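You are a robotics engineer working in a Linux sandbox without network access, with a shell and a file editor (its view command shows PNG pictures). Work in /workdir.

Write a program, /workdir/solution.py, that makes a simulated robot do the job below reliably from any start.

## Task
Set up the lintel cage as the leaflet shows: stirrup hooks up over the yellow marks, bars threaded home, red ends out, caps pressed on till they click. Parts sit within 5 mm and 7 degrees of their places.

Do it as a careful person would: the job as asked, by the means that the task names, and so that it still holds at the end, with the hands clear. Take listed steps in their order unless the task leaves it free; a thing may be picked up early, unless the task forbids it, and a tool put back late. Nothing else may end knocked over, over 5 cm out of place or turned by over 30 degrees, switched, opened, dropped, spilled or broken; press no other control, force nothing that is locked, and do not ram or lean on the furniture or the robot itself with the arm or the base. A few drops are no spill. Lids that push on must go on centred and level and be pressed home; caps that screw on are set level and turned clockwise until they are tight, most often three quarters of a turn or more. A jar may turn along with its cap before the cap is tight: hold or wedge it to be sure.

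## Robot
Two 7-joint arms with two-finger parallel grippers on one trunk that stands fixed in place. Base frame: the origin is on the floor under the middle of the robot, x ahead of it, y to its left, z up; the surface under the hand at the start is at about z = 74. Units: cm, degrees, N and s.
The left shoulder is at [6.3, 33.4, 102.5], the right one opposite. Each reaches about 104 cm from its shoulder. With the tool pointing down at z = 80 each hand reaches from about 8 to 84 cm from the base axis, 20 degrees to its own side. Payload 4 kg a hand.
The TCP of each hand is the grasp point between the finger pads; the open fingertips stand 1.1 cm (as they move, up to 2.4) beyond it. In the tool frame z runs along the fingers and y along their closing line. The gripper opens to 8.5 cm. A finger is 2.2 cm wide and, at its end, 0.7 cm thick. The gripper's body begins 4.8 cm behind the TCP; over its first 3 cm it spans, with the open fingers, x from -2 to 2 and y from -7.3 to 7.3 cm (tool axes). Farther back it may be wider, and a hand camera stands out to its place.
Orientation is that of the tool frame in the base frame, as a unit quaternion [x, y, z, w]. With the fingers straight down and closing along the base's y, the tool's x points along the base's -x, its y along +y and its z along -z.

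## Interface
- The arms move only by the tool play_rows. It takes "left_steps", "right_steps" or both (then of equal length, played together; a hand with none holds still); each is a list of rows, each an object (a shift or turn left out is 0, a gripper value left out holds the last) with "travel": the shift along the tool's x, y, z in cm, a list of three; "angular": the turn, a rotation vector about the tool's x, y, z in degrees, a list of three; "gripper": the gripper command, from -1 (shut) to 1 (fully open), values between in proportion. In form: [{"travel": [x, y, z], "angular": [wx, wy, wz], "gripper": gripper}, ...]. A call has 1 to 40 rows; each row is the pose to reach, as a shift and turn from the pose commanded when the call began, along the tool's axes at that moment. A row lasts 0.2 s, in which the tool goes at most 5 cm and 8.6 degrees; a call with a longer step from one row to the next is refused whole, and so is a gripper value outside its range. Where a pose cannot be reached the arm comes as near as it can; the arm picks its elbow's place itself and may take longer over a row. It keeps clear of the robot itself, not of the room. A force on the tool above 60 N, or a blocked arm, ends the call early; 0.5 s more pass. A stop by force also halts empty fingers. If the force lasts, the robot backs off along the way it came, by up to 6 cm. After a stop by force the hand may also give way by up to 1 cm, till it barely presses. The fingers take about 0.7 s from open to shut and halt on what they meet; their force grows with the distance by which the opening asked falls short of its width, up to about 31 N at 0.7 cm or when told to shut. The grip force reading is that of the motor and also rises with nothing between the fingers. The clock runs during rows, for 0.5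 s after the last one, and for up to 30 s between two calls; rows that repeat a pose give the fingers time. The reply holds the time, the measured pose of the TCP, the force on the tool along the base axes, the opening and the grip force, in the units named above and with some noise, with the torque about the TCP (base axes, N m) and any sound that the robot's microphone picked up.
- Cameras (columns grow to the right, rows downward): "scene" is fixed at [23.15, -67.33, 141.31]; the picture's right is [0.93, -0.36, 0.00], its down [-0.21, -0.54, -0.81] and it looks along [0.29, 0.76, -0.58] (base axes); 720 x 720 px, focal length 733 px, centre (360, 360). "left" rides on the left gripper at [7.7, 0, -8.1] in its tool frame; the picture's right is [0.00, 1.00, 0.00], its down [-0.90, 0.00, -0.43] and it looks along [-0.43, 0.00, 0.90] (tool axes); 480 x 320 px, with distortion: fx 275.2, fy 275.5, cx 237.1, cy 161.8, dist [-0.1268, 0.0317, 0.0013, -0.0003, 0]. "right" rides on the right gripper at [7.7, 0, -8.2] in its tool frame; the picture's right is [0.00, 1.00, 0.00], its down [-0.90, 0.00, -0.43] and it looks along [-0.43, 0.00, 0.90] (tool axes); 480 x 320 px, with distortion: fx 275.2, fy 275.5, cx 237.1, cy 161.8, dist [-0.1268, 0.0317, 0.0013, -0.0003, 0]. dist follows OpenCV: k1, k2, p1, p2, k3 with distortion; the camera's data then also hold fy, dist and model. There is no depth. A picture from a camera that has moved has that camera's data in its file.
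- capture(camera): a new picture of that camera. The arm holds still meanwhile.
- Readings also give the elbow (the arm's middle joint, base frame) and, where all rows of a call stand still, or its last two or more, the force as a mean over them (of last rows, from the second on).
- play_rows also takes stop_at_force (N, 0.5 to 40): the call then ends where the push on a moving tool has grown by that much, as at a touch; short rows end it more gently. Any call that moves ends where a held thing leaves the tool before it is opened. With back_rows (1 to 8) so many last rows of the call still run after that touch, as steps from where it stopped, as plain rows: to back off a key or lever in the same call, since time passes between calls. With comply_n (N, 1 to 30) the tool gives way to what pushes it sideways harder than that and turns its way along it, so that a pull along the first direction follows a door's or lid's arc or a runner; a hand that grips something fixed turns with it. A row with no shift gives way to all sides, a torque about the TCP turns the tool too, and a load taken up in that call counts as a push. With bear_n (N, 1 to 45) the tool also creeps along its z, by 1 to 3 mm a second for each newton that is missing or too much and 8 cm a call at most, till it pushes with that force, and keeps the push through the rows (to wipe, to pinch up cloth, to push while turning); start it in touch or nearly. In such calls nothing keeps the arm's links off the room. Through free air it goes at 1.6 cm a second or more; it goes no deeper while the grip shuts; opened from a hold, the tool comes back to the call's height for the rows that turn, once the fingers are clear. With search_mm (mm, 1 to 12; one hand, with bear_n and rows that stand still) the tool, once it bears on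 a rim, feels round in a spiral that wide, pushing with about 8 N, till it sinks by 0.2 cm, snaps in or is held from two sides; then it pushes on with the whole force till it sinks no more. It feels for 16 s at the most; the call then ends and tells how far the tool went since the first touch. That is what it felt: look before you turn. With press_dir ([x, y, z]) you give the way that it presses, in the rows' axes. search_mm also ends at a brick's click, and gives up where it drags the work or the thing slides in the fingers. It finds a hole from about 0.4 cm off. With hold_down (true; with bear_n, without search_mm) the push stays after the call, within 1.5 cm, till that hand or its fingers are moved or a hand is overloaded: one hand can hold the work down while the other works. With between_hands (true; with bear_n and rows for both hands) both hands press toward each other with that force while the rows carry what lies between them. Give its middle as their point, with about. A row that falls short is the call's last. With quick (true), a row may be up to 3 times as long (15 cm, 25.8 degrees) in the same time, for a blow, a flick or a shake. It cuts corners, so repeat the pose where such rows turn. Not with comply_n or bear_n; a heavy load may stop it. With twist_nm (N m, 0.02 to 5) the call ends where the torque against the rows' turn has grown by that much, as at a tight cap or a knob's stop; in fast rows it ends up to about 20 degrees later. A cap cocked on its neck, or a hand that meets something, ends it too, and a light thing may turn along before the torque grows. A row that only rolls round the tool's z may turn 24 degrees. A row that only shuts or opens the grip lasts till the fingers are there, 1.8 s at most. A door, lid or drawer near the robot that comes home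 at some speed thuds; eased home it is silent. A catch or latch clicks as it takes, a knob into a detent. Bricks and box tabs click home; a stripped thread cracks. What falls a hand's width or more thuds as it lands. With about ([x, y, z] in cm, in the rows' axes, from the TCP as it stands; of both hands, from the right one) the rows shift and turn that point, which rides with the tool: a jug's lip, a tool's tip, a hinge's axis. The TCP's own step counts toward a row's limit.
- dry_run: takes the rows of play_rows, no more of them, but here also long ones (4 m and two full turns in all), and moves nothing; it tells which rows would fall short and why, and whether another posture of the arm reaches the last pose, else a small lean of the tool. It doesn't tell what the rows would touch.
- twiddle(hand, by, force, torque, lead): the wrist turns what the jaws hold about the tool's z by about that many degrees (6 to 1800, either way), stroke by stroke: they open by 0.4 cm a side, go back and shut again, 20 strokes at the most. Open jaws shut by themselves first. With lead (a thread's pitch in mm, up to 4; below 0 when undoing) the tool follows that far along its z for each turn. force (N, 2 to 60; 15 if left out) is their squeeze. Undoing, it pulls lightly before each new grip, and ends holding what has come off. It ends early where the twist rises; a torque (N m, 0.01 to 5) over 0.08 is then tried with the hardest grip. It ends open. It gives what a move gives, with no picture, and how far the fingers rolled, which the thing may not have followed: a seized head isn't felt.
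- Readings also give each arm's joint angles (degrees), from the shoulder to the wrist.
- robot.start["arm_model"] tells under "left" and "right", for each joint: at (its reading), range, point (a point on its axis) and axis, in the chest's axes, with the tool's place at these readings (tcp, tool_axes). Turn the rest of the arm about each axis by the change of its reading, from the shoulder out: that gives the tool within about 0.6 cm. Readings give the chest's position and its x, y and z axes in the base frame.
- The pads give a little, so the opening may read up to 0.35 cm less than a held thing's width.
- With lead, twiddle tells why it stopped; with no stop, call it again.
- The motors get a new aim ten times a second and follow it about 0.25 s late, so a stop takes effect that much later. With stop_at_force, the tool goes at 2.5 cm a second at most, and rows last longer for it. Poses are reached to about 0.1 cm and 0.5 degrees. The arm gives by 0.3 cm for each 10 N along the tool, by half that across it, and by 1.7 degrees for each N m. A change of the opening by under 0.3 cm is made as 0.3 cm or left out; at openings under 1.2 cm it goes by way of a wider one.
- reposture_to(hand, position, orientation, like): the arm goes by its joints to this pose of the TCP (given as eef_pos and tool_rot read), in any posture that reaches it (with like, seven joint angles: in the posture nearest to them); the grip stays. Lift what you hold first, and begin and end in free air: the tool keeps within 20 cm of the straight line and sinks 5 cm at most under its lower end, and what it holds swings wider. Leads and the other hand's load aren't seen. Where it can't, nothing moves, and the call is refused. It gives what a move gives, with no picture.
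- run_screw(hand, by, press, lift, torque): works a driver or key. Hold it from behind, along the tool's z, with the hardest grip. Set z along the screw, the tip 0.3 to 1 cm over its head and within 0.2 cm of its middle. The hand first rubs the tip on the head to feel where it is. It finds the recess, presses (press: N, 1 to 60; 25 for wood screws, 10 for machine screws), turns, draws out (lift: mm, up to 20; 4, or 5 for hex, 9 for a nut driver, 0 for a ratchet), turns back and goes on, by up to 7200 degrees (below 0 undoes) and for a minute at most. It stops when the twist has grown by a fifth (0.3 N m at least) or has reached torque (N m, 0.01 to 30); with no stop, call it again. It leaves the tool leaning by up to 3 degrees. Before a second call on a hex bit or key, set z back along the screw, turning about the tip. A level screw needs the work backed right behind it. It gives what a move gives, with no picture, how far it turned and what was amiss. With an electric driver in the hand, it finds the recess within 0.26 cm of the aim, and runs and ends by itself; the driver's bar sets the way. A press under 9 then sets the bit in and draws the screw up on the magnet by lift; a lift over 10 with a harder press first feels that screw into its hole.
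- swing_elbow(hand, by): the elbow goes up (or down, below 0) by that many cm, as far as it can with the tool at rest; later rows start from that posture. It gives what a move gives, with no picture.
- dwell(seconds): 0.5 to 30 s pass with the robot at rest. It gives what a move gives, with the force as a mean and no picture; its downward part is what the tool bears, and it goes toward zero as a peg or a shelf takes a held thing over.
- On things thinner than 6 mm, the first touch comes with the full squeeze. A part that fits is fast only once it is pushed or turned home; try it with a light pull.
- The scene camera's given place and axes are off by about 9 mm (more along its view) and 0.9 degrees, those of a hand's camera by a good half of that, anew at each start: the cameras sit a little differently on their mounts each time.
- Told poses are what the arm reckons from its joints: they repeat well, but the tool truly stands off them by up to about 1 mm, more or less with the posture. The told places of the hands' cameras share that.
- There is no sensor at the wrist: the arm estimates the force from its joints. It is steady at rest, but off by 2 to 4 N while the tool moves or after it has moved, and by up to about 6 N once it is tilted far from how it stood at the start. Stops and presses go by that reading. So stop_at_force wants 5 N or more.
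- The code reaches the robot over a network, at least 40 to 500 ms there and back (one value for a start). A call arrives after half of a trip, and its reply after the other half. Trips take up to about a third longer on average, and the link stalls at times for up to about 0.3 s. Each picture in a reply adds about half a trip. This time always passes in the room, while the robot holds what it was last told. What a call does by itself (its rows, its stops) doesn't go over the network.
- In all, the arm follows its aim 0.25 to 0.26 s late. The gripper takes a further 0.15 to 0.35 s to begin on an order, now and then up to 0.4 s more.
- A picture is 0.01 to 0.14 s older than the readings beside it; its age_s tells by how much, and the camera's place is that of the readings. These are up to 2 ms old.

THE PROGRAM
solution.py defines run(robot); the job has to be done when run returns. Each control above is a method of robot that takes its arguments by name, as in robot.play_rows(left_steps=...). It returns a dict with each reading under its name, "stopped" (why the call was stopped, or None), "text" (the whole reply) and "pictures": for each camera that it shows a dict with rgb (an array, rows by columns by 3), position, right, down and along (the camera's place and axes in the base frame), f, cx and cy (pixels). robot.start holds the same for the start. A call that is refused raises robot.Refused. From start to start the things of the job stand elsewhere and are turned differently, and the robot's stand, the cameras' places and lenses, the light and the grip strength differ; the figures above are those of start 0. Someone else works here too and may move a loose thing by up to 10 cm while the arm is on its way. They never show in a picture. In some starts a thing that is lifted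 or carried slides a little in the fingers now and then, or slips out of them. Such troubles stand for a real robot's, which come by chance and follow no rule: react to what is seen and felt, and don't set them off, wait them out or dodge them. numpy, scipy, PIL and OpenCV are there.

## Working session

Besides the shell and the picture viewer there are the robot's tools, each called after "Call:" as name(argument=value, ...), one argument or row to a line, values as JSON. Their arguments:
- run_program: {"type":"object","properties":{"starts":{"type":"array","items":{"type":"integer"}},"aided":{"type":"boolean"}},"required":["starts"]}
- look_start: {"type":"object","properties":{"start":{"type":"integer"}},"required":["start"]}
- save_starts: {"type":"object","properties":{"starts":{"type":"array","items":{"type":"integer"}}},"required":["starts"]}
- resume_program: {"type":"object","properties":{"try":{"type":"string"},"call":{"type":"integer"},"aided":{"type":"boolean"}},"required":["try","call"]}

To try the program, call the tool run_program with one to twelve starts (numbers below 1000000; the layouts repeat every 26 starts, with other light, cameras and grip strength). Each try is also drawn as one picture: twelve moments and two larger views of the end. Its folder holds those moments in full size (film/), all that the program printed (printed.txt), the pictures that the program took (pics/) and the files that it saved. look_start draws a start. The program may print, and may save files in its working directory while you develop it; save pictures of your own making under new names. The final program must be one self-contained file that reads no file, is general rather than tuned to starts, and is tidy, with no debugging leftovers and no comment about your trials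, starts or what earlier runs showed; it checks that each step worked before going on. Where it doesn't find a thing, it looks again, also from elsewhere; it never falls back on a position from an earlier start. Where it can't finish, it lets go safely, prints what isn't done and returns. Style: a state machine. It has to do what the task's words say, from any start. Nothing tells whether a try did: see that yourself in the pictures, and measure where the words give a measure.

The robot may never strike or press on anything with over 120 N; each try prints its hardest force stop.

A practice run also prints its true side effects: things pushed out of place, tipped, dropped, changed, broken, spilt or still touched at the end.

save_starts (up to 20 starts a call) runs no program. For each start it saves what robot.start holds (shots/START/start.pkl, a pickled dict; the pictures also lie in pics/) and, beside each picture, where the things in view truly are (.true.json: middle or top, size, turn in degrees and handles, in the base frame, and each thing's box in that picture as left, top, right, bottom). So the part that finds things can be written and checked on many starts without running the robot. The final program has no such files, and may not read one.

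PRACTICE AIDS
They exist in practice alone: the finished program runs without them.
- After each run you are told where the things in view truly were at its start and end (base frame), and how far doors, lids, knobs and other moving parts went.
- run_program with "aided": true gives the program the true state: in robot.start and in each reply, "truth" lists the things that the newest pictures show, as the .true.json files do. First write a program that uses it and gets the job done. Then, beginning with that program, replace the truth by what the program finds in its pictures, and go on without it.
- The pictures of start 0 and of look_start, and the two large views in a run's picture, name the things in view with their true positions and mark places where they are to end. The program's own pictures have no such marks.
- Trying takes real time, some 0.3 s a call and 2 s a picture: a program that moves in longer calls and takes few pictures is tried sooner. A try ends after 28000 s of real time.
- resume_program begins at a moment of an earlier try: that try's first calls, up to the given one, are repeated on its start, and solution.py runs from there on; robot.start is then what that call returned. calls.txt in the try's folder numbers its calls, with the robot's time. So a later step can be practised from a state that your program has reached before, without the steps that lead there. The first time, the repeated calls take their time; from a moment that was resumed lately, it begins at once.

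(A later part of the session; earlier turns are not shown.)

```bash
cd /workdir; python3 -c "
import pickle, json, numpy as np
for i in range(26):
    d=pickle.load(open(f'shots/{i}/start.pkl','rb'))
    th={}
    for c in ['scene','left','right']:
        for t in json.load(open(f'shots/{i}/pics/000_{c}.true.json'))['things']:
            th[(t['name'],tuple(t['centre']))]=t
    print(i,'L',d['left_eef_pos'],'R',d['right_eef_pos'],'cam',d['scene']['position'] if 'scene' in d else None, 'chest',d['chest position'])
    for n in ['lintel stirrup','red-ended bar','mushroom cap']:
        print('   ',n[:6],' '.join(f\"{t['centre']}/{t['yaw']:.0f}\" for k,t in th.items() if k[0]==n))
    o=[t for k,t in th.items() if k[0] not in ['lintel stirrup','red-ended bar','mushroom cap']]
    if o: print(o)
" | head -120
```

```text
0 L [48.51, 35.02, 110.44] R [45.22, -8.35, 109.77] cam None chest [-0.01, 0.02, 102.46]
    lintel [49.1, 39.3, 80.3]/-96 [48.6, 34.4, 80.3]/-96 [48.0, 29.4, 80.3]/-96 [47.5, 24.4, 80.3]/-96 [46.9, 19.5, 80.3]/-96
    red-en [39.8, -8.8, 76.1]/174 [43.6, -9.2, 76.1]/-6 [47.5, -9.7, 76.1]/-6 [51.7, -10.2, 76.1]/174
    mushro [70.3, -5.2, 76.4]/169 [69.4, -12.9, 76.4]/169 [68.5, -20.7, 76.4]/169 [67.7, -28.4, 76.4]/169
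1 L [38.67, 24.9, 110.95] R [42.98, -16.39, 108.01] cam None chest [0.01, 0.01, 102.48]
    lintel [44.6, 37.9, 80.3]/-92 [44.5, 32.9, 80.3]/-92 [44.3, 27.9, 80.3]/-92 [44.1, 22.9, 80.3]/-92 [43.9, 17.9, 80.3]/-92
    red-en [39.0, -10.9, 76.1]/178 [42.8, -11.0, 76.1]/-2 [46.8, -11.1, 76.1]/-2 [51.0, -11.3, 76.1]/178
    mushro [69.1, -4.9, 76.4]/174 [68.9, -12.7, 76.4]/174 [68.6, -20.5, 76.4]/174 [68.3, -28.3, 76.4]/174
2 L [40.03, 22.82, 111.81] R [44.89, -9.69, 111.76] cam None chest [0.0, 0.0, 102.48]
    lintel [49.0, 38.8, 80.3]/-89 [49.1, 33.9, 80.3]/-89 [49.2, 28.9, 80.3]/-89 [49.3, 23.9, 80.3]/-89 [49.5, 18.9, 80.3]/-89
    red-en [46.3, -10.1, 76.1]/-179 [50.1, -10.0, 76.1]/1 [54.1, -9.9, 76.1]/1 [58.3, -9.8, 76.1]/-179
    mushro [76.0, -2.3, 76.4]/177 [76.2, -10.1, 76.4]/177 [76.4, -17.9, 76.4]/177 [76.6, -25.7, 76.4]/177
3 L [49.73, 21.84, 105.7] R [42.75, -16.98, 112.92] cam None chest [-0.0, 0.01, 102.47]
    lintel [40.0, 30.7, 80.3]/-90 [40.0, 25.7, 80.3]/-90 [40.0, 20.7, 80.3]/-90 [40.0, 15.7, 80.3]/-90 [39.9, 10.7, 80.3]/-90
    red-en [35.9, -18.1, 76.1]/180 [39.8, -18.1, 76.1]/0 [43.8, -18.2, 76.1]/0 [47.9, -18.2, 76.1]/180
    mushro [65.9, -11.2, 76.4]/176 [65.9, -19.0, 76.4]/176 [65.8, -26.8, 76.4]/176 [65.8, -34.6, 76.4]/176
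4 L [41.4, 20.04, 110.74] R [43.3, -15.59, 113.98] cam None chest [-0.0, 0.0, 102.47]
    lintel [41.9, 28.5, 80.3]/-90 [42.0, 23.5, 80.3]/-90 [42.0, 18.5, 80.3]/-90 [42.0, 13.5, 80.3]/-90 [42.0, 8.5, 80.3]/-90
    red-en [38.2, -20.4, 76.1]/-180 [42.0, -20.4, 76.1]/0 [46.0, -20.4, 76.1]/0 [50.2, -20.4, 76.1]/-180
    mushro [68.1, -13.3, 76.4]/176 [68.1, -21.1, 76.4]/176 [68.2, -28.9, 76.4]/176 [68.2, -36.7, 76.4]/176
5 L [43.05, 16.22, 109.56] R [43.17, -15.65, 110.85] cam None chest [0.02, -0.0, 102.47]
    lintel [49.0, 33.2, 80.3]/-94 [48.6, 28.2, 80.3]/-94 [48.2, 23.2, 80.3]/-94 [47.9, 18.2, 80.3]/-94 [47.5, 13.2, 80.3]/-94
    red-en [41.5, -15.3, 76.1]/176 [45.3, -15.6, 76.1]/-4 [49.3, -15.9, 76.1]/-4 [53.4, -16.2, 76.1]/176
    mushro [71.8, -10.5, 76.4]/172 [71.2, -18.3, 76.4]/172 [70.7, -26.0, 76.4]/172 [70.1, -33.8, 76.4]/172
6 L [39.92, 22.84, 111.03] R [43.57, -14.53, 111.96] cam None chest [-0.02, 0.0, 102.48]
    lintel [41.9, 32.9, 80.3]/-88 [42.0, 27.9, 80.3]/-88 [42.2, 22.9, 80.3]/-88 [42.4, 17.9, 80.3]/-88 [42.5, 12.9, 80.3]/-88
    red-en [39.6, -16.1, 76.1]/-178 [43.4, -16.0, 76.1]/2 [47.4, -15.8, 76.1]/2 [51.6, -15.7, 76.1]/-178
    mushro [69.2, -8.1, 76.4]/178 [69.5, -15.9, 76.4]/178 [69.7, -23.7, 76.4]/178 [70.0, -31.5, 76.4]/178
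7 L [44.15, 31.81, 107.91] R [37.33, -3.78, 112.15] cam None chest [-0.0, 0.01, 102.48]
    lintel [40.2, 44.3, 80.3]/-86 [40.5, 39.3, 80.3]/-86 [40.8, 34.3, 80.3]/-86 [41.2, 29.3, 80.3]/-86 [41.5, 24.3, 80.3]/-86
    red-en [39.5, -4.8, 76.1]/-176 [43.3, -4.5, 76.1]/4 [47.3, -4.3, 76.1]/4 [51.4, -4.0, 76.1]/-176
    mushro [68.9, 4.2, 76.4]/180 [69.4, -3.6, 76.4]/180 [69.9, -11.4, 76.4]/180 [70.4, -19.2, 76.4]/180
8 L [44.96, 30.59, 107.94] R [45.49, -6.62, 107.69] cam None chest [0.0, -0.01, 102.48]
    lintel [45.7, 40.9, 80.3]/-94 [45.3, 35.9, 80.3]/-94 [45.0, 30.9, 80.3]/-94 [44.6, 25.9, 80.3]/-94 [44.2, 20.9, 80.3]/-94
    red-en [38.1, -7.6, 76.1]/176 [41.9, -7.9, 76.1]/-4 [45.9, -8.2, 76.1]/-4 [50.0, -8.5, 76.1]/176
    mushro [68.4, -2.9, 76.4]/171 [67.8, -10.6, 76.4]/171 [67.2, -18.4, 76.4]/171 [66.6, -26.2, 76.4]/171
9 L [49.55, 22.38, 105.87] R [43.82, -13.97, 109.15] cam None chest [-0.0, 0.0, 102.48]
    lintel [46.5, 38.4, 80.3]/-94 [46.2, 33.4, 80.3]/-94 [45.8, 28.4, 80.3]/-94 [45.5, 23.4, 80.3]/-94 [45.1, 18.4, 80.3]/-94
    red-en [39.2, -10.1, 76.1]/176 [43.0, -10.4, 76.1]/-4 [47.0, -10.7, 76.1]/-4 [51.1, -11.0, 76.1]/176
    mushro [69.5, -5.2, 76.4]/172 [69.0, -13.0, 76.4]/172 [68.4, -20.8, 76.4]/172 [67.9, -28.5, 76.4]/172
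10 L [50.09, 21.08, 105.32] R [50.39, -20.4, 105.27] cam None chest [0.01, 0.01, 102.5]
    lintel [39.9, 34.0, 80.3]/-84 [40.4, 29.0, 80.3]/-84 [41.0, 24.0, 80.3]/-84 [41.5, 19.1, 80.3]/-84 [42.1, 14.1, 80.3]/-84
    red-en [41.3, -15.1, 76.1]/-174 [45.1, -14.6, 76.1]/6 [49.1, -14.2, 76.1]/6 [53.3, -13.7, 76.1]/-174
    mushro [70.3, -4.8, 76.4]/-178 [71.2, -12.5, 76.4]/-178 [72.0, -20.3, 76.4]/-178 [72.9, -28.0, 76.4]/-178
11 L [40.86, 21.15, 111.72] R [41.39, -20.07, 113.19] cam None chest [0.02, 0.01, 102.5]
    lintel [55.3, 31.2, 80.3]/-96 [54.8, 26.2, 80.3]/-96 [54.3, 21.2, 80.3]/-96 [53.8, 16.2, 80.3]/-96 [53.4, 11.3, 80.3]/-96
    red-en [46.7, -17.1, 76.1]/174 [50.5, -17.5, 76.1]/-6 [54.4, -17.9, 76.1]/-6 [58.6, -18.3, 76.1]/174
    mushro [77.1, -13.0, 76.4]/170 [76.4, -20.8, 76.4]/170 [75.6, -28.5, 76.4]/170 [74.8, -36.3, 76.4]/170
12 L [43.51, 32.54, 108.02] R [45.54, -6.48, 106.98] cam None chest [-0.02, -0.01, 102.45]
    lintel [48.5, 42.6, 80.3]/-92 [48.3, 37.6, 80.3]/-92 [48.1, 32.6, 80.3]/-92 [48.0, 27.6, 80.3]/-92 [47.8, 22.6, 80.3]/-92
    red-en [42.9, -6.2, 76.1]/178 [46.7, -6.3, 76.1]/-2 [50.7, -6.4, 76.1]/-2 [54.8, -6.6, 76.1]/178
    mushro [73.0, -0.2, 76.4]/174 [72.7, -8.0, 76.4]/174 [72.4, -15.8, 76.4]/174 [72.2, -23.6, 76.4]/174
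13 L [44.23, 12.72, 108.48] R [41.87, -19.02, 107.8] cam None chest [-0.01, -0.02, 102.5]
    lintel [54.8, 30.1, 80.3]/-96 [54.2, 25.1, 80.3]/-96 [53.7, 20.2, 80.3]/-96 [53.1, 15.2, 80.3]/-96 [52.6, 10.2, 80.3]/-96
    red-en [45.5, -18.1, 76.1]/174 [49.3, -18.5, 76.1]/-6 [53.3, -18.9, 76.1]/-6 [57.4, -19.4, 76.1]/174
    mushro [76.0, -14.3, 76.4]/170 [75.2, -22.1, 76.4]/170 [74.3, -29.9, 76.4]/170 [73.4, -37.6, 76.4]/170
14 L [46.79, 27.72, 108.31] R [43.0, -16.2, 110.36] cam None chest [-0.0, 0.0, 102.48]
    lintel [46.8, 38.3, 80.3]/-88 [46.9, 33.3, 80.3]/-88 [47.1, 28.3, 80.3]/-88 [47.2, 23.3, 80.3]/-88 [47.3, 18.3, 80.3]/-88
    red-en [44.2, -10.7, 76.1]/-178 [48.0, -10.6, 76.1]/2 [52.0, -10.5, 76.1]/2 [56.2, -10.4, 76.1]/-178
    mushro [73.9, -2.8, 76.4]/177 [74.1, -10.6, 76.4]/177 [74.4, -18.4, 76.4]/177 [74.6, -26.2, 76.4]/177
15 L [39.32, 23.88, 112.55] R [43.39, -15.18, 105.1] cam None chest [0.0, 0.01, 102.48]
    lintel [42.2, 34.5, 80.3]/-91 [42.1, 29.5, 80.3]/-91 [42.1, 24.5, 80.3]/-91 [42.0, 19.5, 80.3]/-91 [42.0, 14.5, 80.3]/-91
    red-en [37.7, -14.3, 76.1]/179 [41.5, -14.3, 76.1]/-1 [45.5, -14.4, 76.1]/-1 [49.7, -14.4, 76.1]/179
    mushro [67.7, -7.6, 76.4]/175 [67.6, -15.4, 76.4]/175 [67.5, -23.2, 76.4]/175 [67.4, -31.0, 76.4]/175
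16 L [45.5, 29.77, 110.12] R [42.48, -17.57, 113.65] cam None chest [0.0, 0.0, 102.49]
    lintel [44.7, 36.5, 80.3]/-93 [44.4, 31.5, 80.3]/-93 [44.2, 26.5, 80.3]/-93 [44.0, 21.5, 80.3]/-93 [43.7, 16.5, 80.3]/-93
    red-en [38.5, -12.1, 76.1]/177 [42.3, -12.3, 76.1]/-3 [46.3, -12.5, 76.1]/-3 [50.4, -12.7, 76.1]/177
    mushro [68.7, -6.5, 76.4]/173 [68.3, -14.3, 76.4]/173 [67.9, -22.1, 76.4]/173 [67.6, -29.9, 76.4]/173
17 L [40.49, 21.89, 109.24] R [43.53, -14.78, 111.63] cam None chest [-0.01, 0.02, 102.47]
    lintel [40.6, 38.4, 80.3]/-83 [41.1, 33.4, 80.3]/-83 [41.7, 28.5, 80.3]/-83 [42.3, 23.5, 80.3]/-83 [42.9, 18.5, 80.3]/-83
    red-en [42.4, -10.6, 76.1]/-173 [46.2, -10.2, 76.1]/7 [50.2, -9.7, 76.1]/7 [54.3, -9.2, 76.1]/-173
    mushro [71.3, -0.1, 76.4]/-177 [72.2, -7.9, 76.4]/-177 [73.1, -15.6, 76.4]/-177 [74.0, -23.4, 76.4]/-177
18 L [41.84, 19.04, 114.07] R [30.52, -57.78, 104.99] cam None chest [-0.01, 0.01, 102.49]
    lintel [51.4, 30.1, 80.3]/-96 [50.9, 25.2, 80.3]/-96 [50.3, 20.2, 80.3]/-96 [49.8, 15.2, 80.3]/-96 [49.3, 10.2, 80.3]/-96
    red-en [42.4, -18.1, 76.1]/174 [46.2, -18.5, 76.1]/-6 [50.2, -18.9, 76.1]/-6 [54.3, -19.3, 76.1]/174
    mushro [72.9, -14.2, 76.4]/170 [72.1, -21.9, 76.4]/170 [71.3, -29.7, 76.4]/170 [70.5, -37.5, 76.4]/170
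[{'name': 'short ribbed bar', 'centre': [52.1, -78.3, 76.1], 'size': [1.0, 1.0, 21.0], 'yaw': -96.0, 'tilt': 90, 'foot_top_z': [75.5, 76.7], 'box': [110, 166, 122, 224]}, {'name': 'short ribbed bar', 'centre': [51.7, -82.5, 76.1], 'size': [1.0, 1.0, 21.0], 'yaw': -96.0, 'tilt': 90, 'foot_top_z': [75.5, 76.7], 'box': [84, 163, 101, 238]}]
19 L [44.15, 12.92, 109.44] R [41.42, -19.92, 107.97] cam None chest [0.03, 0.01, 102.47]
    lintel [46.3, 30.0, 80.3]/-91 [46.2, 25.0, 80.3]/-91 [46.0, 20.0, 80.3]/-91 [45.9, 15.0, 80.3]/-91 [45.8, 10.0, 80.3]/-91
    red-en [41.3, -18.8, 76.1]/179 [45.1, -18.8, 76.1]/-1 [49.1, -18.9, 76.1]/-1 [53.3, -19.0, 76.1]/179
    mushro [71.4, -12.4, 76.4]/175 [71.2, -20.2, 76.4]/175 [71.0, -27.9, 76.4]/175 [70.9, -35.7, 76.4]/175
20 L [43.92, 13.58, 106.35] R [35.21, -13.32, 115.58] cam None chest [-0.01, 0.01, 102.48]
    lintel [39.1, 30.5, 80.3]/-89 [39.2, 25.5, 80.3]/-89 [39.2, 20.5, 80.3]/-89 [39.3, 15.5, 80.3]/-89 [39.3, 10.5, 80.3]/-89
    red-en [35.7, -18.4, 76.1]/-179 [39.5, -18.4, 76.1]/1 [43.5, -18.3, 76.1]/1 [47.7, -18.3, 76.1]/-179
    mushro [65.5, -11.1, 76.4]/176 [65.6, -18.9, 76.4]/176 [65.7, -26.7, 76.4]/176 [65.8, -34.5, 76.4]/176
21 L [42.08, 34.53, 110.57] R [44.04, -13.27, 107.07] cam None chest [-0.03, -0.0, 102.47]
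    lintel [40.4, 40.8, 80.3]/-88 [40.6, 35.8, 80.3]/-88 [40.8, 30.8, 80.3]/-88 [41.0, 25.8, 80.3]/-88 [41.2, 20.8, 80.3]/-88
    red-en [38.6, -8.2, 76.1]/-178 [42.4, -8.0, 76.1]/2 [46.4, -7.9, 76.1]/2 [50.6, -7.7, 76.1]/-178
    mushro [68.2, 0.1, 76.4]/178 [68.5, -7.7, 76.4]/178 [68.8, -15.4, 76.4]/178 [69.2, -23.2, 76.4]/178
22 L [40.58, 21.58, 114.71] R [43.43, -15.02, 112.66] cam None chest [-0.01, -0.0, 102.47]
    lintel [47.9, 31.1, 80.3]/-89 [48.0, 26.1, 80.3]/-89 [48.1, 21.1, 80.3]/-89 [48.2, 16.1, 80.3]/-89 [48.3, 11.1, 80.3]/-89
    red-en [44.9, -17.8, 76.1]/-179 [48.7, -17.8, 76.1]/1 [52.7, -17.7, 76.1]/1 [56.9, -17.6, 76.1]/-179
    mushro [74.7, -10.2, 76.4]/177 [74.8, -18.0, 76.4]/177 [75.0, -25.8, 76.4]/177 [75.1, -33.6, 76.4]/177
23 L [46.47, 28.24, 108.93] R [45.05, -8.94, 112.19] cam None chest [-0.01, 0.0, 102.45]
    lintel [41.1, 41.9, 80.3]/-85 [41.6, 37.0, 80.3]/-85 [42.0, 32.0, 80.3]/-85 [42.5, 27.0, 80.3]/-85 [43.0, 22.0, 80.3]/-85
    red-en [41.8, -7.1, 76.1]/-175 [45.6, -6.7, 76.1]/5 [49.6, -6.4, 76.1]/5 [53.8, -6.0, 76.1]/-175
    mushro [70.9, 2.7, 76.4]/-179 [71.7, -5.0, 76.4]/-179 [72.4, -12.8, 76.4]/-179 [73.1, -20.6, 76.4]/-179
24 L [48.16, 25.13, 106.73] R [43.57, -14.73, 109.51] cam None chest [0.0, 0.02, 102.49]
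    lintel [48.9, 31.9, 80.3]/-90 [48.9, 26.9, 80.3]/-90 [48.9, 21.9, 80.3]/-90 [48.9, 16.9, 80.3]/-90 [48.9, 11.9, 80.3]/-90
    red-en [45.1, -17.0, 76.1]/-180 [48.9, -16.9, 76.1]/0 [52.9, -16.9, 76.1]/0 [57.1, -16.9, 76.1]/-180
    mushro [75.0, -9.8, 76.4]/176 [75.0, -17.6, 76.4]/176 [75.1, -25.4, 76.4]/176 [75.1, -33.2, 76.4]/176
25 L [42.8, 33.53, 105.88] R [45.17, -8.59, 112.72] cam None chest [0.01, -0.01, 102.47]
    lintel [36.8, 42.6, 80.3]/-87 [37.0, 37.6, 80.3]/-87 [37.2, 32.6, 80.3]/-87 [37.5, 27.6, 80.3]/-87 [37.7, 22.6, 80.3]/-87
    red-en [35.2, -6.4, 76.1]/-177 [39.0, -6.2, 76.1]/3 [43.0, -6.0, 76.1]/3 [47.2, -5.8, 76.1]/-177
    mushro [64.7, 2.1, 76.4]/179 [65.1, -5.7, 76.4]/179 [65.5, -13.5, 76.4]/179 [65.8, -21.3, 76.4]/179
```

Call:
look_start(
  start=3,
)

```text
time: 0.0
left_eef_pos: [49.73, 21.84, 105.7]
left_tool_rot: [0.0, 1.0, 0.0, 0.0]
left_wrist_force: [0.0, 0.0, 0.0]
left_torque: [0.0, 0.0, 0.0]
left_width: 8.52
left_gripper_force: 0.0
left_joint angles: [-18.4, 28.2, -53.4, 79.1, 22.4, 83.7, 145.9]
left_elbow: [24.2, 39.88, 139.79]
right_eef_pos: [42.75, -16.98, 112.92]
right_tool_rot: [0.001, 1.0, -0.001, 0.001]
right_wrist_force: [0.0, 0.0, 0.0]
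right_torque: [0.0, 0.0, 0.0]
right_width: 8.52
right_gripper_force: 0.1
right_joint angles: [-3.8, 15.2, -37.4, 76.8, 9.2, 91.0, 147.5]
right_elbow: [16.6, -34.4, 143.2]
chest position: [-0.0, 0.01, 102.47]
chest axes: [[1.0, -0.0004, 0.0], [0.0004, 1.0, 0.0], [0.0, 0.0, 1.0]]
pictures: runs/003_start3/pics/000_scene.png, runs/003_start3/pics/000_right.png, runs/003_start3/pics/000_left.png
```

View /workdir/runs/003_start3/pics/000_scene.png

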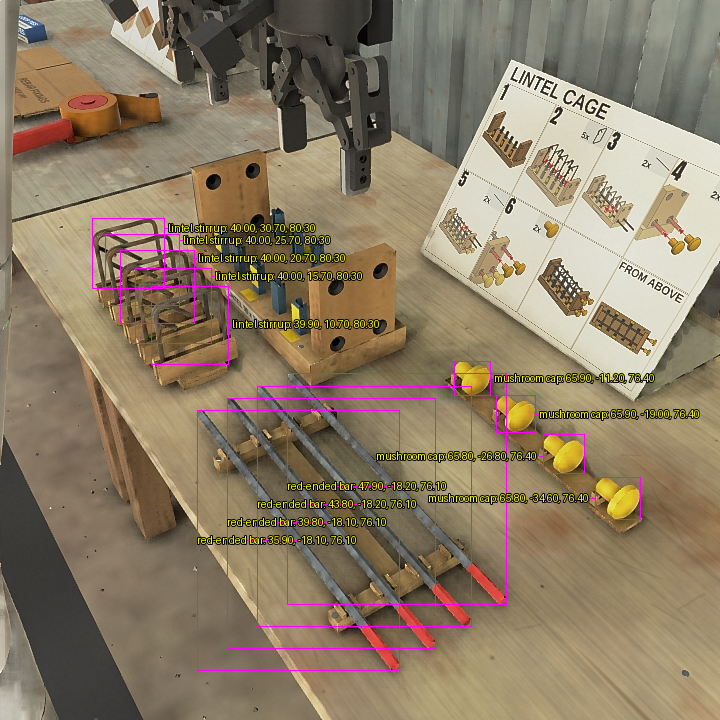

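```bash
cd /workdir; python3 -c "
import cv2, numpy as np
ims=[cv2.resize(cv2.imread(f'shots/{i}/pics/000_scene.png'),(400,400),interpolation=cv2.INTER_AREA) for i in range(12,26)]
ims.append(np.zeros_like(ims[0]))
cv2.imwrite('v/m1.png',np.vstack([np.hstack(ims[r*5:r*5+5]) for r in range(3)]))
"; ls runs/003_start3 runs/003_start3/pics
```

```text
runs/003_start3:
pics

runs/003_start3/pics:
000_left.json
000_left.png
000_right.json
000_right.png
000_scene.json
000_scene.png
```

View /workdir/v/m1.png

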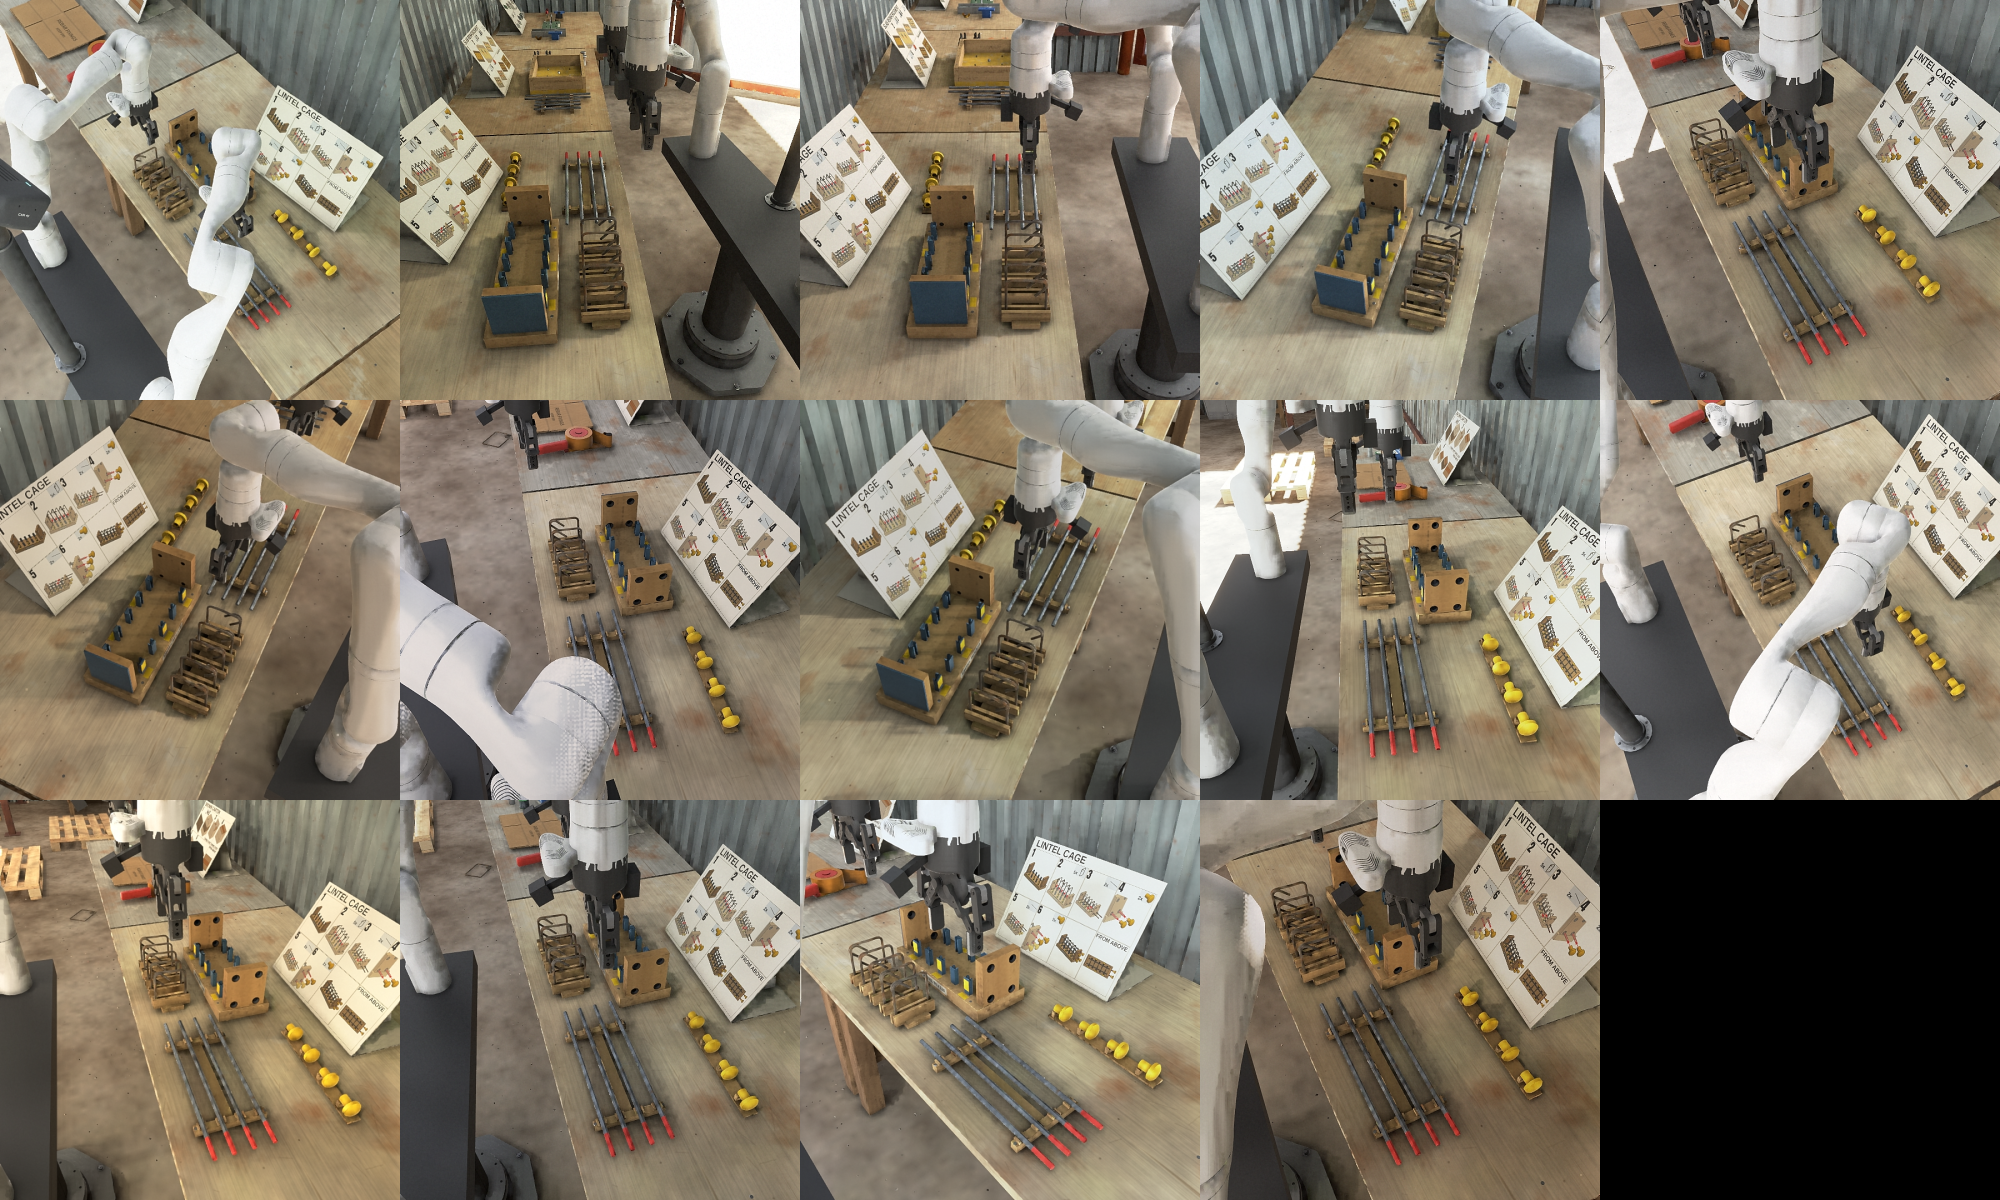

